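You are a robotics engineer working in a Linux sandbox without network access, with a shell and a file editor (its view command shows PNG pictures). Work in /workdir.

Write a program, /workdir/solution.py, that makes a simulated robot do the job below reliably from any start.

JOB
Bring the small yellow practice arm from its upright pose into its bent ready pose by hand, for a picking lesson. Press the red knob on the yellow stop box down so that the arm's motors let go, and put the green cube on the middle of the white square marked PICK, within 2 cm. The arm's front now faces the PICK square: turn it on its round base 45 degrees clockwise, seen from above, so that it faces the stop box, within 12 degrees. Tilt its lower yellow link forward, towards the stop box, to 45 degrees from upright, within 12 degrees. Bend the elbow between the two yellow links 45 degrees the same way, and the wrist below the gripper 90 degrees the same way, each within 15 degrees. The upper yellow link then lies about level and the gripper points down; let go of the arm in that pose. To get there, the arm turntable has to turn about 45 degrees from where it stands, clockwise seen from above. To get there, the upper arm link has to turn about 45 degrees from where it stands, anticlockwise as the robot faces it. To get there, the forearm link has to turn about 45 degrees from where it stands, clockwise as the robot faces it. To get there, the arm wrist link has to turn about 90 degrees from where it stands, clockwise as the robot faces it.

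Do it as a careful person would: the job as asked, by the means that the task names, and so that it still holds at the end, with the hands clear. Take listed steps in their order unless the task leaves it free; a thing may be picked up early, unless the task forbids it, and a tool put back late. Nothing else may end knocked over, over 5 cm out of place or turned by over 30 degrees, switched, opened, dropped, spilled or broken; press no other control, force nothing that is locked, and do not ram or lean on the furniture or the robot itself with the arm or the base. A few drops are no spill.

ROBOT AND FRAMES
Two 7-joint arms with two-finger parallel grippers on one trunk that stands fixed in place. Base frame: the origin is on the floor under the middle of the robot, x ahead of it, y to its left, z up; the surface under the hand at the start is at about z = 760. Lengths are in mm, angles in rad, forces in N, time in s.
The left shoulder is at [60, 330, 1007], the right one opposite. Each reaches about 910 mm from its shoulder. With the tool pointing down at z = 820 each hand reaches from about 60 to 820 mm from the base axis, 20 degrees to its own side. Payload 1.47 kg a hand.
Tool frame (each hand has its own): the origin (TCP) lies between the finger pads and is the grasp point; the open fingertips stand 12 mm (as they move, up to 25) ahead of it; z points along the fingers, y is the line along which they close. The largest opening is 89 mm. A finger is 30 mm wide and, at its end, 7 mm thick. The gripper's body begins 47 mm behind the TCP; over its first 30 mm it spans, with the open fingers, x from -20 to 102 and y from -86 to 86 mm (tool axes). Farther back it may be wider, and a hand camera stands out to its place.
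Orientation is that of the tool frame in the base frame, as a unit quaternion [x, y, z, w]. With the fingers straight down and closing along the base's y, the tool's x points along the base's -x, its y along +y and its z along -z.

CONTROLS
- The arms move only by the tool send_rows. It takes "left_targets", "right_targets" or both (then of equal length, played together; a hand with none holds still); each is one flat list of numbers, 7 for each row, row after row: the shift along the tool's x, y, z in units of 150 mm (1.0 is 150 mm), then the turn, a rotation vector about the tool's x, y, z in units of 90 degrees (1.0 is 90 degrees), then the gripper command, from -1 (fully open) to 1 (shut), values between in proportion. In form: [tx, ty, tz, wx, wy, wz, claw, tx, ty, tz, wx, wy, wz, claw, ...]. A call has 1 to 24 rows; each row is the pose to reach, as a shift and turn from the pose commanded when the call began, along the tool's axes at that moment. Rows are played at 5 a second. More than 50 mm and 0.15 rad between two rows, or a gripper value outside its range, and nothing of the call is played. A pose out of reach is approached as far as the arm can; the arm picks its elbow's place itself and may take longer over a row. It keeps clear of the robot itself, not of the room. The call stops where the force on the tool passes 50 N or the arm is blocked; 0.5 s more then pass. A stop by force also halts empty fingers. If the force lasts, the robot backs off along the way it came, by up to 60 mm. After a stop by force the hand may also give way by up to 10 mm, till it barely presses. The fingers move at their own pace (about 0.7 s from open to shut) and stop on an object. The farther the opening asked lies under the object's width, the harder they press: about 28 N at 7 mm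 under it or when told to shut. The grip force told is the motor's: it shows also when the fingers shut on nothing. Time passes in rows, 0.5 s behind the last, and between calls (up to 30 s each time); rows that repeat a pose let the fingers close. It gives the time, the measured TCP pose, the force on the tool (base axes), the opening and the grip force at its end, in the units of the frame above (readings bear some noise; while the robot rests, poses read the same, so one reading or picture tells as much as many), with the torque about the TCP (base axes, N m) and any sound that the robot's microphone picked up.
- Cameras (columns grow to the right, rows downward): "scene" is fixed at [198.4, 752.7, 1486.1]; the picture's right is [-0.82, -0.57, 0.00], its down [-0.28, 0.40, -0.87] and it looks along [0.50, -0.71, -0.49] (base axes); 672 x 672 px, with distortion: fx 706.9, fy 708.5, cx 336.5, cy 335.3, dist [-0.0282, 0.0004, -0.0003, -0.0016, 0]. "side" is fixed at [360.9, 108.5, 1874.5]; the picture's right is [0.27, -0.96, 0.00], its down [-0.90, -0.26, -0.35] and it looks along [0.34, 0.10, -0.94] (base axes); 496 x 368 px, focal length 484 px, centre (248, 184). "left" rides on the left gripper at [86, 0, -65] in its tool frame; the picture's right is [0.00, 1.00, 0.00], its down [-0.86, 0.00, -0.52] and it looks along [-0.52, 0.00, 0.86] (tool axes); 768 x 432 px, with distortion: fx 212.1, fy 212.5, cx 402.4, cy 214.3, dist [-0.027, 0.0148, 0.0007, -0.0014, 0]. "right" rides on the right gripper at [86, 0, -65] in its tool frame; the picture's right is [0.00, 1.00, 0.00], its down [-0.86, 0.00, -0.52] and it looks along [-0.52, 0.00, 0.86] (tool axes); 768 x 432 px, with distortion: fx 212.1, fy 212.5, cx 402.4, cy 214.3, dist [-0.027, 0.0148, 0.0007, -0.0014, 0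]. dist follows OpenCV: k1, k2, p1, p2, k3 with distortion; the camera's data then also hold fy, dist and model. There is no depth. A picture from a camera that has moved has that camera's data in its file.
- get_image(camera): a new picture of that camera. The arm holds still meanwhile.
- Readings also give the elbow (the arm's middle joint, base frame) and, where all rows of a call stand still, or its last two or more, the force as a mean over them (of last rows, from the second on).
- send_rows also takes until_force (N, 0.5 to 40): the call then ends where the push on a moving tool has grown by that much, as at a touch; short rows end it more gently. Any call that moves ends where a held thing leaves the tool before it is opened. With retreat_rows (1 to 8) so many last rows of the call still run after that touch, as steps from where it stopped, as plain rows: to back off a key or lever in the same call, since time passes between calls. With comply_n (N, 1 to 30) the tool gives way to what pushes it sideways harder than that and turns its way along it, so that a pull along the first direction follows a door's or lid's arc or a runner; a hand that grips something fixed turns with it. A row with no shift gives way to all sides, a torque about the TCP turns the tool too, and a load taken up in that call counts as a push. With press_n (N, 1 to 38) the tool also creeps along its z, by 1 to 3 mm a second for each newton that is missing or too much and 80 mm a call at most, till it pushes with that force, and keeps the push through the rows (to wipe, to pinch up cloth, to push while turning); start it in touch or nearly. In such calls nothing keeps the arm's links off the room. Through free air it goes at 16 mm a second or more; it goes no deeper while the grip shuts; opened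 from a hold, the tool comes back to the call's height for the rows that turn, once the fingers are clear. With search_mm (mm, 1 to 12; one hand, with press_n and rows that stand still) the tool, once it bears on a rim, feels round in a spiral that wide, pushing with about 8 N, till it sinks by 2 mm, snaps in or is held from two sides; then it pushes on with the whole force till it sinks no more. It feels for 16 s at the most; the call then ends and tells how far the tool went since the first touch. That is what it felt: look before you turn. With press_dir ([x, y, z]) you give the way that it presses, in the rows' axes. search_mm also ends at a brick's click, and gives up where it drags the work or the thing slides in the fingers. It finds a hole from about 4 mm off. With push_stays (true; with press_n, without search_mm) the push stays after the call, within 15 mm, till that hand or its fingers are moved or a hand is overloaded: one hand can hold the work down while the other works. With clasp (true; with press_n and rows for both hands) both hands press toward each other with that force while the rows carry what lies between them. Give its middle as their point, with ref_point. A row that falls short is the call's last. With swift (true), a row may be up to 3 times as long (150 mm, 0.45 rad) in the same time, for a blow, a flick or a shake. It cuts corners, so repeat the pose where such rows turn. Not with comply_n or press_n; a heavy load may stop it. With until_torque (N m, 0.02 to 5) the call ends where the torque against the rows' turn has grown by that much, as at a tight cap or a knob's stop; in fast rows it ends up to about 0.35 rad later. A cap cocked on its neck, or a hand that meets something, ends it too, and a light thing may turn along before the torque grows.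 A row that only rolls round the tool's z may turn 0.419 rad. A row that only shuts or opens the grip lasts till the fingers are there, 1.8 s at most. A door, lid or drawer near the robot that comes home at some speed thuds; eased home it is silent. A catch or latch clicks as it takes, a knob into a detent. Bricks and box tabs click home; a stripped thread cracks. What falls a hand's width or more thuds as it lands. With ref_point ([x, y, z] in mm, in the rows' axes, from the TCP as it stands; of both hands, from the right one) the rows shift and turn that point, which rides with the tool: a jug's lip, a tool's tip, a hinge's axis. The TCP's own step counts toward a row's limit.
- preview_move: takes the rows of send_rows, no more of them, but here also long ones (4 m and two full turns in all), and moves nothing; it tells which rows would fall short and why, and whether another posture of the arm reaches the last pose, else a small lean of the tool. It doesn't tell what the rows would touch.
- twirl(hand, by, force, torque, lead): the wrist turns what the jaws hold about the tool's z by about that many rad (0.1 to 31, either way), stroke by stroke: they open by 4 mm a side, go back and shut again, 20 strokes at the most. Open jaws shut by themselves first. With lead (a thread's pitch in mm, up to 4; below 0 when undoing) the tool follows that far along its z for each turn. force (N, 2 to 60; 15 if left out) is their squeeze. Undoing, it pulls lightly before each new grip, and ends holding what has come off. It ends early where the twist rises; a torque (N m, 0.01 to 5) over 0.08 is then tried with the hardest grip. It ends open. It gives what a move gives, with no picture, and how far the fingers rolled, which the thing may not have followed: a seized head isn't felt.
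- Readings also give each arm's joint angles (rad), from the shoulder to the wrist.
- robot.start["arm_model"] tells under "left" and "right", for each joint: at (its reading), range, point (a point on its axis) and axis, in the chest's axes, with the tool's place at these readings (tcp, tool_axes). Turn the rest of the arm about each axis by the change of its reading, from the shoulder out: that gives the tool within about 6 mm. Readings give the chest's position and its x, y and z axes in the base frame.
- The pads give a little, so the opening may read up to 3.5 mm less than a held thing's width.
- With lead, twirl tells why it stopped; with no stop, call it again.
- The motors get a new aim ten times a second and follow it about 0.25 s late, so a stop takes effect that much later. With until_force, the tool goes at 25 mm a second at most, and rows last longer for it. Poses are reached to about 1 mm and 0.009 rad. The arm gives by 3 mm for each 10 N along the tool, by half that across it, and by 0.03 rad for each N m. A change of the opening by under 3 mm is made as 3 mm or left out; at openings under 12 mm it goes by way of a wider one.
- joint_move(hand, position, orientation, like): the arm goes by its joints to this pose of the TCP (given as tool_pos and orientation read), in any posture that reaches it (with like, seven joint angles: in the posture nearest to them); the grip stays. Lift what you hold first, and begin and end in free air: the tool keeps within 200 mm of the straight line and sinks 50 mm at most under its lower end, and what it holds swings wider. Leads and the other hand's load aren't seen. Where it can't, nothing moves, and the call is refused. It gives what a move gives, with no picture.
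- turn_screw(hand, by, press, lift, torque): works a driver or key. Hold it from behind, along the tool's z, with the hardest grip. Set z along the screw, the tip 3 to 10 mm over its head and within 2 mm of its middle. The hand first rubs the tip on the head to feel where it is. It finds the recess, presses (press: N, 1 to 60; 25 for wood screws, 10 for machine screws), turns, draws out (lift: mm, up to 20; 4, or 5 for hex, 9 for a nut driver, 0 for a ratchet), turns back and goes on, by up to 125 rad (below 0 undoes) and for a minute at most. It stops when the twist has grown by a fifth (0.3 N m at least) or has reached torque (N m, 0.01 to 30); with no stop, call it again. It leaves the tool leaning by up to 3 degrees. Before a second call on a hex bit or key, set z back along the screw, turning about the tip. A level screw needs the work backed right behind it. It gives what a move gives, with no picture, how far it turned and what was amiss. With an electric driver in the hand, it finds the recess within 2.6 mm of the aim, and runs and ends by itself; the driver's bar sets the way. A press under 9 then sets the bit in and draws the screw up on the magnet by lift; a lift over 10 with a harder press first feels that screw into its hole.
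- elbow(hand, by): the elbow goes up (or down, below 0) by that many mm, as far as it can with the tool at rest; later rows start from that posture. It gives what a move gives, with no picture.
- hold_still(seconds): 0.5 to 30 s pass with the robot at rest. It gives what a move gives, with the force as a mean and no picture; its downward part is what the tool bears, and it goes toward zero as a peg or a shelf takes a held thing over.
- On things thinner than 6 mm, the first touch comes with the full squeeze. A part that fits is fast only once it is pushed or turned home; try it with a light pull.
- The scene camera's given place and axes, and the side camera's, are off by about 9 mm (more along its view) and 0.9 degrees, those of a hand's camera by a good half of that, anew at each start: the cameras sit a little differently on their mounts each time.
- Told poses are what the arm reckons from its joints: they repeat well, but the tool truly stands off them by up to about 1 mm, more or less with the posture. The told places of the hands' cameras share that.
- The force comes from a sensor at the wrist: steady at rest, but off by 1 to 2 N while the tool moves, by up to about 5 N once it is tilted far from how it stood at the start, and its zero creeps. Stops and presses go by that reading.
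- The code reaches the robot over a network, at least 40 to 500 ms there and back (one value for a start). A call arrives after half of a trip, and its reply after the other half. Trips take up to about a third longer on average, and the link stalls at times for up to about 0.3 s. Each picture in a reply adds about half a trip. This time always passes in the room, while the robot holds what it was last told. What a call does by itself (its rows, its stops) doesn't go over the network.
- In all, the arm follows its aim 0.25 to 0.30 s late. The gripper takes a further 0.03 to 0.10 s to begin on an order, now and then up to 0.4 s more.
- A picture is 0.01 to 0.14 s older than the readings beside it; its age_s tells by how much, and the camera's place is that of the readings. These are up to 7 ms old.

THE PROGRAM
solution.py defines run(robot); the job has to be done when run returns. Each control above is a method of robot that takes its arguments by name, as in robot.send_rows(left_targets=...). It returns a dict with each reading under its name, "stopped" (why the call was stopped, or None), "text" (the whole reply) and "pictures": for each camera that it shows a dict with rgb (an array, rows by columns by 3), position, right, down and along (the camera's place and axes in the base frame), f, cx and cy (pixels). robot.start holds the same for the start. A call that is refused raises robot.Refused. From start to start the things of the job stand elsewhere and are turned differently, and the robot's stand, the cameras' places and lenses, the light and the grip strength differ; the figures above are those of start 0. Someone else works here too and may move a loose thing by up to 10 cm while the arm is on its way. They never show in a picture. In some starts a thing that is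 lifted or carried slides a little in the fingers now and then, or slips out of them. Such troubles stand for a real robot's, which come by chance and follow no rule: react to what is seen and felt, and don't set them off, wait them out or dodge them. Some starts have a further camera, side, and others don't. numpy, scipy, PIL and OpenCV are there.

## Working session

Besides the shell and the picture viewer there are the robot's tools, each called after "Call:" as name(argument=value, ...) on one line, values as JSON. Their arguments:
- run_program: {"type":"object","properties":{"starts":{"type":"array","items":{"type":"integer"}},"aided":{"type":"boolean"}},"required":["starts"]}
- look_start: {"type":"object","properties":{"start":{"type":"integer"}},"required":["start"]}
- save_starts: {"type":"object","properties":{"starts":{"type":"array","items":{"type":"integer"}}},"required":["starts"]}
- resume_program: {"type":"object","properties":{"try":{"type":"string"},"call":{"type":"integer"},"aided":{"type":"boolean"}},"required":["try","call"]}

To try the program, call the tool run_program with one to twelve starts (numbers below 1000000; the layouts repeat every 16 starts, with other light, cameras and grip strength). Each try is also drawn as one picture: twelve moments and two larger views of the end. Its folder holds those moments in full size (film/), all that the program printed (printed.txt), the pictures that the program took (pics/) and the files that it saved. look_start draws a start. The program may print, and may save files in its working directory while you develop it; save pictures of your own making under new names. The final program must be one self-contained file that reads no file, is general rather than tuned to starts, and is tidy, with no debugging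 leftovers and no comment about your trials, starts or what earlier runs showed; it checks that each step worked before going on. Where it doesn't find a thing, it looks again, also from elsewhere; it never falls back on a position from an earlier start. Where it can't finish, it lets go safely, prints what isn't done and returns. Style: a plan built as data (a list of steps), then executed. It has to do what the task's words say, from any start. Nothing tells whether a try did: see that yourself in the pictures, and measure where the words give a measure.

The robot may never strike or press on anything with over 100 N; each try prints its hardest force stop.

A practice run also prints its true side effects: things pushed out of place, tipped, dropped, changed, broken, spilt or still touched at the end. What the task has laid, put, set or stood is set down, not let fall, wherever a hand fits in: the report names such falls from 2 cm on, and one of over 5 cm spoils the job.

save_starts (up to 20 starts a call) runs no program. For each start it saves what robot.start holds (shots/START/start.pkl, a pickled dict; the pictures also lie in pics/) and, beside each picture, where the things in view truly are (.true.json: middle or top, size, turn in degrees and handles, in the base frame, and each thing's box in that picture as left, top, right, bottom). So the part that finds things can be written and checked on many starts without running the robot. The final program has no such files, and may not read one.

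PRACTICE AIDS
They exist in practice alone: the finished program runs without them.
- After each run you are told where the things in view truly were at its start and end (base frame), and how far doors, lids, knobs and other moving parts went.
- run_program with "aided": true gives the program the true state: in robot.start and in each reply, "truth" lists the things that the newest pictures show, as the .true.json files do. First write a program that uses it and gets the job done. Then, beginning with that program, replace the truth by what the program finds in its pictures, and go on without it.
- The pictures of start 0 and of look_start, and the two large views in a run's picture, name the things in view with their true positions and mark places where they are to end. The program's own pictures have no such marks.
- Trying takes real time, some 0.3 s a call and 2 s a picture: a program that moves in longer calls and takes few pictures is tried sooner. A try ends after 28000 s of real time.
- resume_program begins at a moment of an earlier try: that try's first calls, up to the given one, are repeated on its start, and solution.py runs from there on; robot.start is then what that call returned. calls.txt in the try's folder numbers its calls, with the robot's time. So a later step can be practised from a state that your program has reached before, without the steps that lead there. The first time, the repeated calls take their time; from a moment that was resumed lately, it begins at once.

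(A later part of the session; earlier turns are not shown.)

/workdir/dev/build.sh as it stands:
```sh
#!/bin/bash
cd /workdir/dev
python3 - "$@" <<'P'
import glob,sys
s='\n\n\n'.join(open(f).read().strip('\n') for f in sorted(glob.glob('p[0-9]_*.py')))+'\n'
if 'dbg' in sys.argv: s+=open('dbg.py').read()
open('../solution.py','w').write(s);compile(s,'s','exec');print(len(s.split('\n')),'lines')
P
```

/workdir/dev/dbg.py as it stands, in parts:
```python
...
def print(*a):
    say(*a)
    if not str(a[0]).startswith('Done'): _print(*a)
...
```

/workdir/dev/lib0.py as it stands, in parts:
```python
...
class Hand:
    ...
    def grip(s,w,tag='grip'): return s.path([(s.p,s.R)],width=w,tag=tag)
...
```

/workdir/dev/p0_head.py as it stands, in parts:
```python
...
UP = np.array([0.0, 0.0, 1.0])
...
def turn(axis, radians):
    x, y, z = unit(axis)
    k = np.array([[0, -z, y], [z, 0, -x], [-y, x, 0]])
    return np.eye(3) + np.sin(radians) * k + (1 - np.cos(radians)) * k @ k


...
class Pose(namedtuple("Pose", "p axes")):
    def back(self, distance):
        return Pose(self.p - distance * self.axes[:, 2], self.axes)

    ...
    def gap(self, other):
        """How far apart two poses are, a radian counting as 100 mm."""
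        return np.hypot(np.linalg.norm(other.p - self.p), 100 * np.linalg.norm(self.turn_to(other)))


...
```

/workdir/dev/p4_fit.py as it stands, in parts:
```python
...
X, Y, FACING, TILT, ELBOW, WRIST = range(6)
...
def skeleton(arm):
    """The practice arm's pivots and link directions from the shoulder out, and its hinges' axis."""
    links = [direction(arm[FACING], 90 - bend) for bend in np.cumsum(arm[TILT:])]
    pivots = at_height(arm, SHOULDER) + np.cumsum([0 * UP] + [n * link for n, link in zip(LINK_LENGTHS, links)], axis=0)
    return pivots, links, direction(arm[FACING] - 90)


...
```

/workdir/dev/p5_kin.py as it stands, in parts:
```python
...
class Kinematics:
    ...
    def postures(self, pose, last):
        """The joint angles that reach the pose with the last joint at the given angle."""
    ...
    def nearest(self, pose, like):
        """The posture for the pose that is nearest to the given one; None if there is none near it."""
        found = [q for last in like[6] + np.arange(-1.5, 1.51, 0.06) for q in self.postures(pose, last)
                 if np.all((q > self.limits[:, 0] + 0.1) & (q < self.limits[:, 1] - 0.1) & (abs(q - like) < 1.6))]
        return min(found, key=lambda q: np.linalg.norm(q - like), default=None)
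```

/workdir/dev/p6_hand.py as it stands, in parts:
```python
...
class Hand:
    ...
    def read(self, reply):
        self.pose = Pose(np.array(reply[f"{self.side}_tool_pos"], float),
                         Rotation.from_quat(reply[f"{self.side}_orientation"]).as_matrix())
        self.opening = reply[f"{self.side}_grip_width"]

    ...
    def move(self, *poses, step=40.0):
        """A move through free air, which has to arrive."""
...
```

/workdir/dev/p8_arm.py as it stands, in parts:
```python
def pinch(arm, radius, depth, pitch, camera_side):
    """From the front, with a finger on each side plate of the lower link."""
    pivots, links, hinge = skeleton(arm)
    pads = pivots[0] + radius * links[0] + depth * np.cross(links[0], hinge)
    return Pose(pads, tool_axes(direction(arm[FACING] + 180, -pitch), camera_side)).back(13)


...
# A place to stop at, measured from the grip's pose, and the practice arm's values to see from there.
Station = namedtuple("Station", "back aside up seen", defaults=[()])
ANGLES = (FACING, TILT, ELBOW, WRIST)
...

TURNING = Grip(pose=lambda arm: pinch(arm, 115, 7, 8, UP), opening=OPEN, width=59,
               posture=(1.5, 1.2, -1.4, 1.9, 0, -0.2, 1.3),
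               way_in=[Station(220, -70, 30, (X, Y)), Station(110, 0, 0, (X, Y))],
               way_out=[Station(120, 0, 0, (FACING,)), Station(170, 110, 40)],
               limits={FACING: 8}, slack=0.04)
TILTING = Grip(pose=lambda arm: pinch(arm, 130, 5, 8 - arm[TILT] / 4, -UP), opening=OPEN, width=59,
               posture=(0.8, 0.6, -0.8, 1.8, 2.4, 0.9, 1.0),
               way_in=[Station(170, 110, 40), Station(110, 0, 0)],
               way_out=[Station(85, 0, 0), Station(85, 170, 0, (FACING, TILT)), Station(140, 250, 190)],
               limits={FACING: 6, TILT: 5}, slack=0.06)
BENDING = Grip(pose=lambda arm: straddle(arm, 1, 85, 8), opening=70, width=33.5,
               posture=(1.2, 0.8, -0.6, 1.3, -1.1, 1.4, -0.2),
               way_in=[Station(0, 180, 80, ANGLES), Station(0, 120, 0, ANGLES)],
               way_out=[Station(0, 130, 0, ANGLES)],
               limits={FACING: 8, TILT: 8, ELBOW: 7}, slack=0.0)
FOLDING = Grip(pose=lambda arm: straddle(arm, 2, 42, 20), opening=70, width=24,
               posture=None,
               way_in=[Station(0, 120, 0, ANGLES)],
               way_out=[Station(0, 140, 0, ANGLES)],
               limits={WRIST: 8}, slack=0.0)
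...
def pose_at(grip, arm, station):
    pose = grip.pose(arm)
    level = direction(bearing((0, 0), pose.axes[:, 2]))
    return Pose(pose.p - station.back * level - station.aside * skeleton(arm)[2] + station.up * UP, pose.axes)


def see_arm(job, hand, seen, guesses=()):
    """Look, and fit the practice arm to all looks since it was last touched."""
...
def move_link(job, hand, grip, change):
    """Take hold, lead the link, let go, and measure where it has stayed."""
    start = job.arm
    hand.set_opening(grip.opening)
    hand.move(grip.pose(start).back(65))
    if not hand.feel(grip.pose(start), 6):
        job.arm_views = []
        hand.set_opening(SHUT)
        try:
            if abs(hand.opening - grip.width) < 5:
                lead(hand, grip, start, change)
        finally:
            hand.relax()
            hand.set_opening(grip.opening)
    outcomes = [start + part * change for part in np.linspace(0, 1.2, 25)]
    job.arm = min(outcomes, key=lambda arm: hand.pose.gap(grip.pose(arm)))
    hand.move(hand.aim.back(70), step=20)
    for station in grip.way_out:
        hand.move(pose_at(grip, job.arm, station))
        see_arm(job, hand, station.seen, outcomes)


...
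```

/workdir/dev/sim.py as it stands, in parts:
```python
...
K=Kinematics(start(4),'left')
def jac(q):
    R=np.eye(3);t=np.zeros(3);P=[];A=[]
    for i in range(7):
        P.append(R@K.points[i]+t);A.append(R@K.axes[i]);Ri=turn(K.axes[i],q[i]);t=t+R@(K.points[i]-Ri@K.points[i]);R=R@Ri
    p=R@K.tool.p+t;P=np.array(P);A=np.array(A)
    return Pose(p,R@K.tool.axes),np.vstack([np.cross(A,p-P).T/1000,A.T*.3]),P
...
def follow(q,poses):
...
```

```bash
cd /workdir/dev
python3 - <<'E'
s=open('p8_arm.py').read()
s=s.replace('''Station = namedtuple("Station", "back aside up seen", defaults=[()])''','''Station = namedtuple("Station", "back aside up seen swivel", defaults=[(), 0])''')
s=s.replace('''pinch(arm, 115, 7, 8, UP)''','''pinch(arm, 115, 7, 16, UP)''')
s=s.replace('''(1.5, 1.2, -1.4, 1.9, 0, -0.2, 1.3)''','''(1.6, 0.7, -1.2, 2.2, 0.4, -0.45, 0.4)''')
s=s.replace('''               way_out=[Station(85, 0, 0), Station(85, 170, 0, (FACING, TILT)), Station(140, 250, 190)],
''','''               way_out=[Station(85, 0, 0), Station(85, 170, 0, (FACING, TILT)),
                        Station(40, 230, 20, (FACING, TILT), swivel=45), Station(100, 260, 170, swivel=20)],
''')
s=s.replace('''    return Pose(pose.p - station.back * level - station.aside * skeleton(arm)[2] + station.up * UP, pose.axes)
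''','''    place = pose.p - station.back * level - station.aside * skeleton(arm)[2] + station.up * UP
    return Pose(place, turn(UP, np.radians(station.swivel)) @ pose.axes)
''')
s=s.replace('''    job.arm = min(outcomes, key=lambda arm: hand.pose.gap(grip.pose(arm)))
''','''    job.arm = left_at = min(outcomes, key=lambda arm: hand.pose.gap(grip.pose(arm)))
''')
s=s.replace('''        hand.move(pose_at(grip, job.arm, station))
        see_arm(job, hand, station.seen, outcomes)''','''        hand.move(pose_at(grip, left_at, station))
        see_arm(job, hand, station.seen, outcomes)''')
open('p8_arm.py','w').write(s)
E
cat > t1.py <<'E'
from sim import *
def show(n,q,o): print('  %-9s sv %.3f step %.2f margin %.0f lim %.2f'%(n,o[:,0].min(),o[:,1].max(),o[:,2].min(),o[:,3].min()),None if q is None else (q.round(1),jac(q)[0].p.round(),jac(q)[2][3].round()))
for y0 in (-20,30,80,130):
    print(y0);a=np.array([900,y0,180,0,0,0.]);q=None
    for g,ch in ((TURNING,[0,0,-45,0,0,0]),(TILTING,[0,0,0,45,0,0]),(BENDING,[0,0,0,0,45,0]),(FOLDING,[0,0,0,0,0,90])):
        ch=np.array(ch)
        if g.posture: q=K.nearest(pose_at(g,a,g.way_in[0]),np.array(g.posture));print('  swing',q.round(1))
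        q,o=follow(q,[pose_at(g,a,s) for s in g.way_in]+[g.pose(a).back(65),g.pose(a)]);show('in',q,o)
        q,o=follow(q,[g.pose(a+t*ch) for t in np.linspace(0,1.05,20)[1:]]);show('arc',q,o);a=a+ch
        q,o=follow(q,[g.pose(a).back(70)]+[pose_at(g,a,s) for s in g.way_out]);show('out',q,o)
E
python3 t1.py; ./build.sh dbg
```

```text
-20
  swing [ 1.7  0.9 -1.2  2.1  0.5 -0.4  0.5]
  in        sv 0.040 step 0.14 margin 8 lim 0.62 (array([ 0.8,  1.4, -1.2,  0.7,  0.5,  0.2,  0.8]), array([881., -20., 994.]), array([ 299.,  153., 1027.]))
  arc       sv 0.035 step 0.16 margin 6 lim 0.62 (array([-0. ,  1.4,  1.2,  0.7, -0.4,  0.3, -0.9]), array([887.,  -6., 994.]), array([ 353.,  282., 1027.]))
  out       sv 0.054 step 0.17 margin 16 lim 0.66 (array([-0.6,  0.8,  1.1,  2. , -0.3, -0.4, -0.5]), array([ 688.,   36., 1034.]), array([ 269.,  420., 1199.]))
  swing [ 1.   0.4 -0.8  1.9  2.4  0.8  0.8]
  in        sv 0.041 step 0.14 margin 7 lim 0.68 (array([ 0.6,  1.2, -0.7,  0.7,  2.3,  0.7,  1.4]), array([ 887.,   -7., 1007.]), array([ 324.,  203., 1063.]))
  arc       sv 0.051 step 0.09 margin 11 lim 0.40 (array([ 0.6,  0.9, -0.6,  1.5,  2.7,  1.1,  0.8]), array([821.,  59., 959.]), array([ 288.,  196., 1144.]))
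  out       sv 0.130 step 0.07 margin 97 lim 0.00 None
  swing [ 1.2  0.9 -0.6  1.  -1.1  1.5 -0.6]
  in        sv 0.062 step 0.02 margin 27 lim 1.04 (array([ 0.9,  1. , -0.6,  1.1, -1.2,  1.2, -0.4]), array([ 777.,   92., 1041.]), array([ 246.,  129., 1125.]))
  arc       sv 0.071 step 0.06 margin 37 lim 1.02 (array([ 1. ,  1. , -0.7,  1.2, -1.2,  1.1,  0.6]), array([759., 109., 978.]), array([ 231.,  115., 1121.]))
  out       sv 0.085 step 0.02 margin 58 lim 1.03 (array([ 1.2,  1. , -0.6,  1.3, -1.1,  1.3,  0.5]), array([667.,  18., 981.]), array([ 180.,   88., 1132.]))
  in        sv 0.092 step 0.07 margin 73 lim 1.11 (array([ 1.2,  0.8, -0.8,  1.7, -1.3,  1.1,  0.7]), array([689., 162., 981.]), array([ 177.,  126., 1189.]))
  arc       sv 0.099 step 0.05 margin 93 lim 0.72 (array([ 1.2,  1. , -0.8,  1.5, -1.1,  1. ,  2.3]), array([721., 130., 939.]), array([ 199.,   97., 1129.]))
  out       sv 0.100 step 0.02 margin 95 lim 0.74 (array([ 1.4,  1. , -0.7,  1.5, -1. ,  1.3,  2.2]), array([620.,  34., 939.]), array([ 140.,   76., 1140.]))
30
  swing [ 1.6  0.7 -1.2  2.2  0.4 -0.5  0.4]
  in        sv 0.064 step 0.09 margin 28 lim 0.75 (array([ 0.8,  1.3, -1. ,  1. ,  0.4,  0. ,  0.6]), array([880.,  30., 994.]), array([ 286.,  143., 1057.]))
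  arc       sv 0.045 step 0.17 margin 17 lim 0.56 (array([-0.2,  1.5,  1.4,  0.9, -0.7,  0.3, -0.7]), array([887.,  44., 994.]), array([ 358.,  339., 1019.]))
  out       sv 0.061 step 0.11 margin 26 lim 0.58 (array([-0.8,  0.8,  1.1,  2. , -0.7, -0.4, -0.2]), array([ 688.,   86., 1034.]), array([ 254.,  449., 1199.]))
  swing [ 0.9  0.3 -0.7  2.   2.3  0.8  0.8]
  in        sv 0.065 step 0.09 margin 19 lim 0.74 (array([ 0.6,  1.1, -0.7,  0.9,  2.3,  0.8,  1.3]), array([ 887.,   43., 1007.]), array([ 318.,  211., 1095.]))
  arc       sv 0.071 step 0.06 margin 24 lim 0.47 (array([ 0.6,  0.9, -0.6,  1.5,  2.6,  1.2,  0.8]), array([821., 109., 959.]), array([ 294.,  217., 1153.]))
  out       sv 0.133 step 0.08 margin 106 lim 0.00 None
  swing [ 1.2  0.7 -0.5  1.3 -1.2  1.4 -0.4]
  in        sv 0.087 step 0.02 margin 58 lim 1.17 (array([ 0.9,  0.9, -0.6,  1.3, -1.3,  1.1, -0.3]), array([ 777.,  142., 1041.]), array([ 240.,  147., 1158.]))
  arc       sv 0.088 step 0.05 margin 61 lim 1.14 (array([ 1. ,  0.9, -0.6,  1.4, -1.3,  1.1,  0.7]), array([759., 159., 978.]), array([ 232.,  135., 1151.]))
  out       sv 0.098 step 0.02 margin 83 lim 1.15 (array([ 1.2,  0.8, -0.6,  1.5, -1.2,  1.3,  0.6]), array([667.,  68., 981.]), array([ 180.,  110., 1168.]))
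  in        sv 0.107 step 0.06 margin 105 lim 1.25 (array([ 1.1,  0.7, -0.7,  1.8, -1.5,  1.1,  0.8]), array([689., 212., 981.]), array([ 184.,  153., 1212.]))
  arc       sv 0.108 step 0.05 margin 116 lim 0.61 (array([ 1.1,  0.9, -0.7,  1.6, -1.3,  1.1,  2.4]), array([721., 180., 939.]), array([ 211.,  125., 1161.]))
  out       sv 0.109 step 0.02 margin 119 lim 0.62 (array([ 1.3,  0.8, -0.6,  1.7, -1.2,  1.3,  2.4]), array([620.,  84., 939.]), array([ 154.,  105., 1178.]))
80
  swing [ 1.5  0.6 -1.2  2.3  0.3 -0.6  0.4]
  in        sv 0.075 step 0.08 margin 46 lim 0.84 (array([ 0.8,  1.2, -0.9,  1.2,  0.3, -0.1,  0.6]), array([881.,  80., 994.]), array([ 287.,  155., 1087.]))
  arc       sv 0.034 step 0.22 margin 25 lim 0.50 (array([-0.3,  1.6,  1.6,  1. , -0.9,  0.3, -0.7]), array([887.,  94., 994.]), array([ 354.,  380., 1008.]))
  out       sv 0.043 step 0.09 margin 33 lim 0.51 (array([-0.9,  0.9,  1.2,  2. , -1. , -0.3,  0. ]), array([ 688.,  136., 1034.]), array([ 240.,  491., 1181.]))
  swing [ 1.   0.3 -1.   2.   2.2  1.   0.9]
  in        sv 0.080 step 0.08 margin 31 lim 0.69 (array([ 0.6,  1.1, -0.8,  1. ,  2.4,  0.9,  1.3]), array([ 887.,   93., 1007.]), array([ 316.,  214., 1105.]))
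  arc       sv 0.085 step 0.05 margin 35 lim 0.46 (array([ 0.6,  0.9, -0.7,  1.6,  2.6,  1.3,  0.9]), array([821., 159., 959.]), array([ 298.,  219., 1147.]))
  out       sv 0.123 step 0.08 margin 113 lim 0.00 None
  swing [ 1.3  0.6 -0.8  1.5 -1.2  1.3 -0.4]
  in        sv 0.094 step 0.02 margin 81 lim 1.20 (array([ 1. ,  0.9, -0.8,  1.4, -1.3,  1. , -0.2]), array([ 777.,  192., 1041.]), array([ 227.,  146., 1171.]))
  arc       sv 0.095 step 0.05 margin 83 lim 1.14 (array([ 1. ,  0.9, -0.8,  1.5, -1.3,  0.9,  0.7]), array([759., 209., 978.]), array([ 222.,  129., 1156.]))
  out       sv 0.101 step 0.03 margin 106 lim 1.15 (array([ 1.3,  0.8, -0.8,  1.7, -1.2,  1.1,  0.7]), array([667., 118., 981.]), array([ 160.,  109., 1180.]))
  in        sv 0.111 step 0.05 margin 136 lim 1.12 (array([ 1.2,  0.7, -0.9,  1.9, -1.5,  0.9,  0.9]), array([689., 262., 981.]), array([ 174.,  144., 1209.]))
  arc       sv 0.107 step 0.05 margin 138 lim 0.54 (array([ 1.1,  0.9, -0.9,  1.7, -1.3,  0.9,  2.5]), array([721., 230., 939.]), array([ 201.,  116., 1159.]))
  out       sv 0.108 step 0.03 margin 142 lim 0.56 (array([ 1.4,  0.8, -0.8,  1.9, -1.2,  1.1,  2.4]), array([620., 134., 939.]), array([ 133.,  102., 1184.]))
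130
  swing [ 1.4  0.5 -1.2  2.4  0.2 -0.7  0.4]
  in        sv 0.079 step 0.07 margin 62 lim 0.78 (array([ 0.7,  1.1, -0.8,  1.3,  0.1, -0.2,  0.6]), array([881., 130., 994.]), array([ 292.,  176., 1111.]))
  arc       sv 0.021 step 0.31 margin 30 lim 0.45 (array([-0.5,  1.6,  1.6,  1. , -1. ,  0.4, -0.7]), array([887., 144., 994.]), array([347., 411., 999.]))
  out       sv 0.035 step 0.08 margin 38 lim 0.46 (array([-1.1,  1.1,  1.4,  2. , -1.3, -0.1,  0. ]), array([ 688.,  186., 1034.]), array([ 222.,  552., 1122.]))
  swing [ 0.9  0.3 -0.9  2.1  2.1  1.   0.9]
  in        sv 0.086 step 0.07 margin 37 lim 0.75 (array([ 0.5,  1.1, -0.8,  1.1,  2.3,  1. ,  1.3]), array([ 887.,  143., 1007.]), array([ 320.,  236., 1118.]))
  arc       sv 0.090 step 0.04 margin 41 lim 0.55 (array([ 0.4,  0.9, -0.7,  1.6,  2.5,  1.4,  0.9]), array([821., 209., 959.]), array([ 307.,  248., 1153.]))
  out       sv 0.121 step 0.08 margin 113 lim 0.00 None
  swing [ 1.4  0.6 -0.9  1.7 -1.3  1.2 -0.3]
  in        sv 0.097 step 0.03 margin 99 lim 1.24 (array([ 1. ,  0.8, -0.9,  1.5, -1.3,  0.9, -0.2]), array([ 777.,  242., 1041.]), array([ 223.,  152., 1181.]))
  arc       sv 0.097 step 0.05 margin 101 lim 1.15 (array([ 1.1,  0.9, -0.9,  1.6, -1.3,  0.8,  0.8]), array([759., 259., 978.]), array([ 221.,  134., 1162.]))
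  out       sv 0.102 step 0.03 margin 124 lim 1.17 (array([ 1.3,  0.8, -0.9,  1.8, -1.3,  1. ,  0.8]), array([667., 168., 981.]), array([ 152.,  116., 1193.]))
  in        sv 0.107 step 0.05 margin 164 lim 1.01 (array([ 1.2,  0.7, -1. ,  2. , -1.6,  0.8,  1. ]), array([689., 312., 981.]), array([ 176.,  146., 1211.]))
  arc       sv 0.106 step 0.05 margin 154 lim 0.45 (array([ 1.1,  0.9, -0.9,  1.8, -1.4,  0.8,  2.6]), array([721., 280., 939.]), array([ 206.,  125., 1166.]))
  out       sv 0.107 step 0.03 margin 159 lim 0.46 (array([ 1.4,  0.8, -0.9,  2. , -1.3,  1.1,  2.5]), array([620., 184., 939.]), array([ 132.,  113., 1198.]))
992 lines
```

```bash
cd /workdir/dev; cat > t1.py <<'E'
from sim import *
for pitch in (16,20):
  g=TURNING._replace(pose=lambda arm:pinch(arm,115,7,pitch,UP))
  for y0 in (-22,30,80,130):
    A=lambda f=180:np.array([901,y0,f,0,0,0.]);print(pitch,y0)
    c=[q for l in np.arange(-1.5,1.3,.2) for q in K.postures(pose_at(g,A(),g.way_in[0]),l) if q[1]>0 and np.all(q>K.limits[:,0]+.1) and np.all(q<K.limits[:,1]-.1) and abs(q[2])<2 and abs(q[4])<1.5]
    for s in c:
        q,o1=follow(s,[pose_at(g,A(),g.way_in[1]),g.pose(A()).back(65),g.pose(A())])
        if q is None: continue
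        q0=q;q,o=follow(q,[g.pose(A(f)) for f in np.linspace(180,133,20)[1:]])
        if q is None: continue
        print('   ',s.round(1),'in %.3f/%.2f arc sv %.3f step %.2f margin %.0f'%(o1[:,0].min(),o1[:,1].max(),o[:,0].min(),o[:,1].max(),o[:,2].min()),q0.round(1),q.round(1))
E
python3 t1.py
```

```text
16 -22
    [ 1.4  0.7 -0.8  2.   1.1 -0.5 -0.3] in 0.013/0.15 arc sv 0.025 step 0.20 margin 2 [ 0.8  1.6 -1.6  0.6  1.   0.3  0.6] [ 0.5  1.3 -0.6  0.5  1.9  0.6 -1.5]
    [ 1.5  0.7 -1.   2.   1.  -0.4 -0.1] in 0.031/0.15 arc sv 0.023 step 0.21 margin 1 [ 0.8  1.6 -1.5  0.6  0.9  0.3  0.6] [ 0.4  1.3 -0.2  0.5  1.6  0.5 -1.5]
    [ 1.6  0.8 -1.1  2.1  0.8 -0.4  0.1] in 0.032/0.15 arc sv 0.023 step 0.20 margin 2 [ 0.8  1.5 -1.4  0.6  0.7  0.3  0.7] [ 0.2  1.2  0.3  0.6  1.   0.4 -1.4]
    [ 1.6  0.8 -1.2  2.1  0.6 -0.4  0.3] in 0.034/0.15 arc sv 0.034 step 0.19 margin 6 [ 0.8  1.5 -1.3  0.7  0.6  0.2  0.7] [ 0.   1.4  1.   0.7  0.   0.2 -1.1]
    [ 1.7  0.9 -1.2  2.1  0.5 -0.3  0.5] in 0.036/0.15 arc sv 0.032 step 0.16 margin 5 [ 0.8  1.4 -1.2  0.7  0.4  0.2  0.8] [ 0.   1.4  1.2  0.6 -0.4  0.3 -0.9]
    [ 1.7  0.9 -1.3  2.1  0.3 -0.3  0.7] in 0.038/0.15 arc sv 0.030 step 0.17 margin 4 [ 0.8  1.4 -1.1  0.7  0.3  0.2  0.9] [ 0.   1.5  1.3  0.6 -0.5  0.3 -0.8]
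    [ 1.7  0.9 -1.4  2.2  0.1 -0.3  0.9] in 0.039/0.15 arc sv 0.030 step 0.19 margin 4 [ 0.8  1.4 -1.   0.7  0.1  0.2  1. ] [ 0.   1.5  1.3  0.6 -0.6  0.3 -0.8]
    [ 1.7  1.  -1.4  2.2 -0.1 -0.3  1.1] in 0.038/0.15 arc sv 0.029 step 0.20 margin 4 [ 0.7  1.3 -1.   0.7 -0.1  0.2  1.1] [ 0.   1.5  1.4  0.6 -0.6  0.3 -0.8]
16 30
    [ 1.1  0.5 -0.6  2.1  0.9 -0.7 -0.3] in 0.012/0.14 arc sv 0.023 step 0.25 margin 10 [ 0.9  1.5 -1.4  0.9  1.2  0.2  0.2] [ 0.5  1.1 -0.5  0.8  1.9  0.7 -1.7]
    [ 1.3  0.5 -0.8  2.2  0.8 -0.6 -0.1] in 0.042/0.09 arc sv 0.029 step 0.23 margin 20 [ 0.9  1.4 -1.2  0.9  0.9  0.1  0.3] [-0.1  1.3  1.1  0.9  0.1  0.2 -1.2]
    [ 1.5  0.6 -1.   2.2  0.7 -0.5  0.1] in 0.053/0.09 arc sv 0.046 step 0.17 margin 18 [ 0.9  1.4 -1.1  0.9  0.7  0.   0.4] [-0.2  1.4  1.3  0.9 -0.5  0.2 -0.9]
    [ 1.5  0.7 -1.1  2.2  0.5 -0.5  0.3] in 0.060/0.09 arc sv 0.050 step 0.16 margin 17 [ 0.8  1.3 -1.1  1.   0.5  0.   0.6] [-0.2  1.5  1.4  0.9 -0.7  0.3 -0.8]
    [ 1.6  0.8 -1.2  2.2  0.3 -0.5  0.5] in 0.067/0.09 arc sv 0.042 step 0.18 margin 16 [ 0.8  1.3 -1.   1.   0.3  0.   0.7] [-0.2  1.5  1.4  0.8 -0.8  0.3 -0.7]
    [ 1.6  0.8 -1.3  2.2  0.2 -0.5  0.7] in 0.074/0.09 arc sv 0.035 step 0.21 margin 15 [ 0.8  1.3 -1.   1.   0.2 -0.   0.8] [-0.2  1.5  1.5  0.8 -0.8  0.3 -0.7]
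    [ 1.6  0.9 -1.4  2.3  0.  -0.5  0.9] in 0.073/0.09 arc sv 0.030 step 0.23 margin 15 [ 0.8  1.2 -1.   1.  -0.  -0.   1. ] [-0.2  1.5  1.5  0.8 -0.9  0.3 -0.7]
    [ 1.6  0.9 -1.5  2.2 -0.2 -0.5  1.1] in 0.067/0.09 arc sv 0.026 step 0.24 margin 15 [ 0.8  1.2 -0.9  1.  -0.2 -0.   1.1] [-0.2  1.5  1.5  0.8 -0.9  0.3 -0.7]
16 80
    [ 0.8  0.4 -0.3  2.2  0.7 -0.8 -0.3] in 0.017/0.10 arc sv 0.007 step 0.51 margin 6 [ 0.9  1.3 -1.1  1.   1.2  0.  -0.1] [ 0.2  1.  -0.1  0.9  1.7  0.7 -1.8]
    [ 1.1  0.4 -0.7  2.3  0.6 -0.7 -0.1] in 0.047/0.08 arc sv 0.043 step 0.18 margin 28 [ 0.8  1.2 -0.9  1.1  0.8 -0.1  0.1] [-0.3  1.5  1.4  1.  -0.5  0.3 -0.8]
    [ 1.3  0.5 -0.9  2.3  0.5 -0.6  0.1] in 0.059/0.08 arc sv 0.048 step 0.16 margin 25 [ 0.8  1.2 -0.9  1.1  0.5 -0.1  0.3] [-0.3  1.5  1.5  1.  -0.8  0.3 -0.7]
    [ 1.4  0.6 -1.1  2.3  0.4 -0.6  0.3] in 0.070/0.08 arc sv 0.038 step 0.20 margin 24 [ 0.8  1.2 -0.9  1.1  0.4 -0.1  0.5] [-0.3  1.6  1.5  1.  -0.9  0.3 -0.7]
    [ 1.5  0.7 -1.2  2.3  0.2 -0.6  0.5] in 0.079/0.08 arc sv 0.031 step 0.24 margin 24 [ 0.8  1.2 -0.9  1.2  0.2 -0.1  0.7] [-0.3  1.6  1.6  0.9 -0.9  0.3 -0.7]
    [ 1.5  0.7 -1.3  2.3  0.1 -0.6  0.7] in 0.082/0.08 arc sv 0.024 step 0.28 margin 24 [ 0.8  1.2 -0.9  1.2  0.  -0.1  0.8] [-0.3  1.6  1.6  0.9 -0.9  0.4 -0.7]
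    [ 1.6  0.8 -1.4  2.3 -0.1 -0.6  0.9] in 0.077/0.08 arc sv 0.019 step 0.33 margin 23 [ 0.8  1.2 -0.9  1.2 -0.1 -0.1  1. ] [-0.3  1.6  1.6  0.9 -1.   0.4 -0.7]
    [ 1.6  0.9 -1.5  2.3 -0.2 -0.6  1.1] in 0.069/0.08 arc sv 0.014 step 0.40 margin 20 [ 0.8  1.2 -0.9  1.2 -0.3 -0.1  1.1] [-0.3  1.6  1.6  0.9 -1.   0.4 -0.7]
16 130
    [ 0.4  0.3  0.   2.3  0.6 -0.8 -0.3] in 0.018/0.16 arc sv 0.018 step 0.38 margin 32 [ 0.7  1.1 -0.6  1.   1.2 -0.2 -0.6] [-0.4  1.4  1.3  1.1 -0.2  0.3 -1.1]
    [ 0.9  0.3 -0.5  2.3  0.5 -0.7 -0.1] in 0.049/0.07 arc sv 0.052 step 0.16 margin 32 [ 0.7  1.1 -0.6  1.2  0.7 -0.2 -0. ] [-0.5  1.5  1.5  1.  -0.7  0.3 -0.8]
    [ 1.1  0.4 -0.9  2.4  0.4 -0.7  0.1] in 0.067/0.07 arc sv 0.037 step 0.21 margin 30 [ 0.7  1.1 -0.7  1.3  0.4 -0.2  0.3] [-0.5  1.6  1.6  1.  -0.9  0.4 -0.7]
    [ 1.3  0.5 -1.1  2.4  0.2 -0.7  0.3] in 0.076/0.07 arc sv 0.026 step 0.27 margin 30 [ 0.7  1.1 -0.8  1.3  0.2 -0.2  0.5] [-0.5  1.6  1.6  1.  -0.9  0.4 -0.7]
    [ 1.4  0.6 -1.2  2.4  0.1 -0.7  0.5] in 0.080/0.07 arc sv 0.019 step 0.36 margin 29 [ 0.7  1.1 -0.8  1.3  0.  -0.2  0.7] [-0.4  1.6  1.6  1.  -1.   0.4 -0.7]
    [ 1.4  0.7 -1.3  2.4 -0.1 -0.7  0.7] in 0.078/0.07 arc sv 0.013 step 0.50 margin 27 [ 0.7  1.1 -0.9  1.3 -0.1 -0.2  0.9] [-0.4  1.6  1.7  1.  -1.   0.4 -0.7]
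    [ 1.5  0.8 -1.4  2.4 -0.2 -0.7  0.9] in 0.072/0.07 arc sv 0.006 step 0.64 margin 18 [ 0.7  1.1 -0.9  1.3 -0.2 -0.2  1. ] [-0.4  1.6  1.7  1.  -1.   0.4 -0.7]
20 -22
    [ 1.5  0.7 -1.   2.   1.1 -0.3 -0.3] in 0.022/0.18 arc sv 0.007 step 0.16 margin 0 [ 0.8  1.5 -1.5  0.5  0.9  0.4  0.6] [ 0.4  1.3 -0.5  0.4  1.6  0.6 -1.3]
    [ 1.6  0.8 -1.1  2.   1.  -0.3 -0.1] in 0.024/0.18 arc sv 0.008 step 0.16 margin 0 [ 0.8  1.5 -1.4  0.6  0.8  0.4  0.6] [ 0.4  1.3 -0.2  0.4  1.4  0.6 -1.3]
    [ 1.6  0.8 -1.1  2.1  0.8 -0.3  0.1] in 0.025/0.18 arc sv 0.013 step 0.16 margin 0 [ 0.8  1.5 -1.3  0.6  0.7  0.3  0.6] [ 0.3  1.3  0.1  0.5  1.   0.5 -1.2]
    [ 1.6  0.8 -1.2  2.1  0.6 -0.3  0.3] in 0.027/0.17 arc sv 0.020 step 0.15 margin 2 [ 0.8  1.4 -1.2  0.6  0.5  0.3  0.7] [ 0.2  1.3  0.6  0.6  0.4  0.4 -1.1]
    [ 1.7  0.8 -1.3  2.1  0.4 -0.3  0.5] in 0.028/0.17 arc sv 0.022 step 0.15 margin 3 [ 0.7  1.4 -1.1  0.6  0.4  0.3  0.8] [ 0.1  1.4  0.9  0.6 -0.   0.3 -0.9]
    [ 1.7  0.8 -1.3  2.1  0.2 -0.3  0.7] in 0.029/0.17 arc sv 0.022 step 0.14 margin 2 [ 0.7  1.4 -1.   0.6  0.2  0.3  0.8] [ 0.1  1.4  1.1  0.6 -0.2  0.3 -0.9]
    [ 1.7  0.9 -1.4  2.1  0.  -0.3  0.9] in 0.030/0.17 arc sv 0.021 step 0.15 margin 2 [ 0.7  1.3 -0.9  0.6  0.   0.3  0.9] [ 0.1  1.4  1.1  0.6 -0.4  0.4 -0.8]
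    [ 1.7  0.9 -1.4  2.1 -0.2 -0.3  1.1] in 0.029/0.17 arc sv 0.020 step 0.15 margin 2 [ 0.7  1.3 -0.8  0.6 -0.1  0.3  1. ] [ 0.1  1.4  1.2  0.5 -0.4  0.4 -0.8]
20 30
    [ 1.3  0.5 -0.8  2.1  0.9 -0.5 -0.3] in 0.033/0.09 arc sv 0.029 step 0.18 margin 10 [ 0.9  1.4 -1.2  0.9  1.   0.2  0.2] [ 0.3  1.1 -0.1  0.7  1.4  0.6 -1.5]
    [ 1.4  0.6 -1.   2.1  0.8 -0.5 -0.1] in 0.052/0.09 arc sv 0.037 step 0.17 margin 15 [ 0.9  1.4 -1.1  0.9  0.8  0.2  0.3] [-0.   1.2  0.7  0.8  0.5  0.3 -1.3]
    [ 1.5  0.6 -1.1  2.2  0.6 -0.4  0.1] in 0.058/0.09 arc sv 0.051 step 0.15 margin 17 [ 0.8  1.3 -1.   0.9  0.6  0.1  0.4] [-0.1  1.3  1.   0.9 -0.1  0.3 -1. ]
    [ 1.6  0.7 -1.2  2.2  0.5 -0.4  0.3] in 0.063/0.09 arc sv 0.053 step 0.14 margin 16 [ 0.8  1.3 -1.   1.   0.4  0.1  0.5] [-0.2  1.4  1.2  0.8 -0.3  0.3 -0.8]
    [ 1.6  0.7 -1.3  2.2  0.3 -0.4  0.5] in 0.068/0.09 arc sv 0.052 step 0.14 margin 15 [ 0.8  1.2 -0.9  1.   0.3  0.1  0.7] [-0.2  1.4  1.2  0.8 -0.5  0.3 -0.8]
    [ 1.6  0.7 -1.3  2.2  0.1 -0.4  0.7] in 0.070/0.09 arc sv 0.051 step 0.15 margin 14 [ 0.8  1.2 -0.9  1.   0.1  0.1  0.8] [-0.2  1.4  1.3  0.8 -0.6  0.3 -0.7]
    [ 1.6  0.8 -1.4  2.2 -0.1 -0.4  0.9] in 0.067/0.09 arc sv 0.046 step 0.16 margin 14 [ 0.7  1.2 -0.8  1.  -0.1  0.1  0.9] [-0.2  1.4  1.3  0.8 -0.7  0.3 -0.7]
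    [ 1.6  0.8 -1.5  2.2 -0.3 -0.4  1.1] in 0.062/0.09 arc sv 0.042 step 0.17 margin 13 [ 0.7  1.2 -0.8  1.  -0.3  0.1  1. ] [-0.2  1.5  1.4  0.8 -0.7  0.3 -0.7]
20 80
    [ 1.   0.3 -0.5  2.2  0.8 -0.6 -0.3] in 0.036/0.07 arc sv 0.029 step 0.20 margin 24 [ 0.8  1.3 -1.   1.   1.   0.  -0. ] [-0.2  1.1  0.8  1.   0.5  0.3 -1.4]
    [ 1.3  0.4 -0.8  2.2  0.6 -0.6 -0.1] in 0.058/0.08 arc sv 0.052 step 0.15 margin 26 [ 0.8  1.2 -0.9  1.1  0.7 -0.   0.2] [-0.3  1.3  1.2  1.  -0.3  0.3 -0.9]
    [ 1.4  0.5 -1.   2.3  0.5 -0.5  0.1] in 0.067/0.08 arc sv 0.064 step 0.13 margin 25 [ 0.8  1.2 -0.8  1.1  0.5 -0.   0.4] [-0.3  1.4  1.3  1.  -0.5  0.3 -0.8]
    [ 1.5  0.5 -1.2  2.3  0.3 -0.5  0.3] in 0.077/0.08 arc sv 0.057 step 0.14 margin 24 [ 0.8  1.1 -0.8  1.1  0.3 -0.1  0.5] [-0.3  1.4  1.3  0.9 -0.6  0.3 -0.7]
    [ 1.5  0.6 -1.3  2.3  0.2 -0.5  0.5] in 0.084/0.08 arc sv 0.049 step 0.16 margin 23 [ 0.8  1.1 -0.8  1.1  0.1 -0.1  0.7] [-0.3  1.4  1.4  0.9 -0.7  0.4 -0.7]
    [ 1.6  0.7 -1.4  2.3 -0.  -0.5  0.7] in 0.079/0.08 arc sv 0.043 step 0.17 margin 22 [ 0.7  1.1 -0.8  1.1 -0.1 -0.1  0.8] [-0.3  1.5  1.4  0.9 -0.8  0.4 -0.7]
    [ 1.6  0.7 -1.4  2.3 -0.2 -0.5  0.9] in 0.071/0.08 arc sv 0.038 step 0.19 margin 22 [ 0.7  1.1 -0.8  1.1 -0.2 -0.1  0.9] [-0.3  1.5  1.4  0.9 -0.8  0.4 -0.7]
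    [ 1.6  0.8 -1.5  2.3 -0.4 -0.5  1.1] in 0.063/0.08 arc sv 0.033 step 0.20 margin 22 [ 0.7  1.1 -0.8  1.1 -0.4 -0.   1.1] [-0.3  1.5  1.5  0.9 -0.8  0.4 -0.7]
20 130
    [ 0.6  0.2 -0.2  2.3  0.6 -0.7 -0.3] in 0.034/0.07 arc sv 0.032 step 0.21 margin 33 [ 0.7  1.1 -0.7  1.1  1.  -0.1 -0.3] [-0.4  1.2  1.1  1.   0.1  0.3 -1.2]
    [ 1.   0.3 -0.7  2.3  0.5 -0.6 -0.1] in 0.059/0.07 arc sv 0.060 step 0.13 margin 31 [ 0.7  1.1 -0.7  1.2  0.5 -0.1  0.1] [-0.4  1.4  1.3  1.  -0.5  0.4 -0.8]
    [ 1.3  0.4 -1.   2.4  0.3 -0.6  0.1] in 0.065/0.07 arc sv 0.056 step 0.14 margin 29 [ 0.7  1.  -0.7  1.3  0.3 -0.2  0.4] [-0.4  1.5  1.4  1.  -0.7  0.4 -0.8]
    [ 1.4  0.4 -1.1  2.4  0.2 -0.6  0.3] in 0.075/0.07 arc sv 0.047 step 0.16 margin 28 [ 0.7  1.  -0.7  1.3  0.1 -0.2  0.5] [-0.4  1.5  1.5  1.  -0.8  0.4 -0.7]
    [ 1.4  0.5 -1.3  2.4  0.  -0.6  0.5] in 0.078/0.07 arc sv 0.040 step 0.18 margin 28 [ 0.7  1.  -0.7  1.3 -0.1 -0.2  0.7] [-0.4  1.5  1.5  1.  -0.8  0.4 -0.7]
    [ 1.5  0.6 -1.4  2.4 -0.1 -0.6  0.7] in 0.072/0.07 arc sv 0.033 step 0.21 margin 27 [ 0.7  1.  -0.7  1.3 -0.2 -0.2  0.8] [-0.4  1.5  1.5  1.  -0.9  0.4 -0.7]
    [ 1.5  0.7 -1.5  2.4 -0.3 -0.6  0.9] in 0.065/0.07 arc sv 0.028 step 0.23 margin 27 [ 0.7  1.  -0.8  1.2 -0.4 -0.2  1. ] [-0.4  1.5  1.5  1.  -0.9  0.4 -0.7]
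    [ 1.5  0.8 -1.5  2.3 -0.4 -0.6  1.1] in 0.057/0.07 arc sv 0.023 step 0.25 margin 27 [ 0.6  1.  -0.8  1.2 -0.5 -0.1  1.1] [-0.4  1.5  1.6  1.  -0.9  0.4 -0.7]
```

```bash
cd /workdir/dev; ls; wc -l p*.py
```

```text
aik.py
build.sh
cam.py
com.py
dbg.py
e1.py
e2.py
e3.py
kin.py
lg.py
lib0.py
off.py
p0_head.py
p1_view.py
p2_calib.py
p3_find.py
p4_fit.py
p5_kin.py
p6_hand.py
p7_steps.py
p8_arm.py
p9_plan.py
post.py
post2.py
post3.py
side.py
sim.py
stats.py
t1.py
t_a.py
t_c.py
t_col.py
t_dim.py
t_f.py
t_f2.py
t_k.py
t_k2.py
t_k3.py
t_k4.py
t_m.py
t_o.py
t_y.py
x1.py
  111 p0_head.py
   88 p1_view.py
   31 p2_calib.py
   45 p3_find.py
   56 p4_fit.py
   53 p5_kin.py
  121 p6_hand.py
  221 p7_steps.py
  154 p8_arm.py
   35 p9_plan.py
   20 post.py
   15 post2.py
   18 post3.py
  968 total
```

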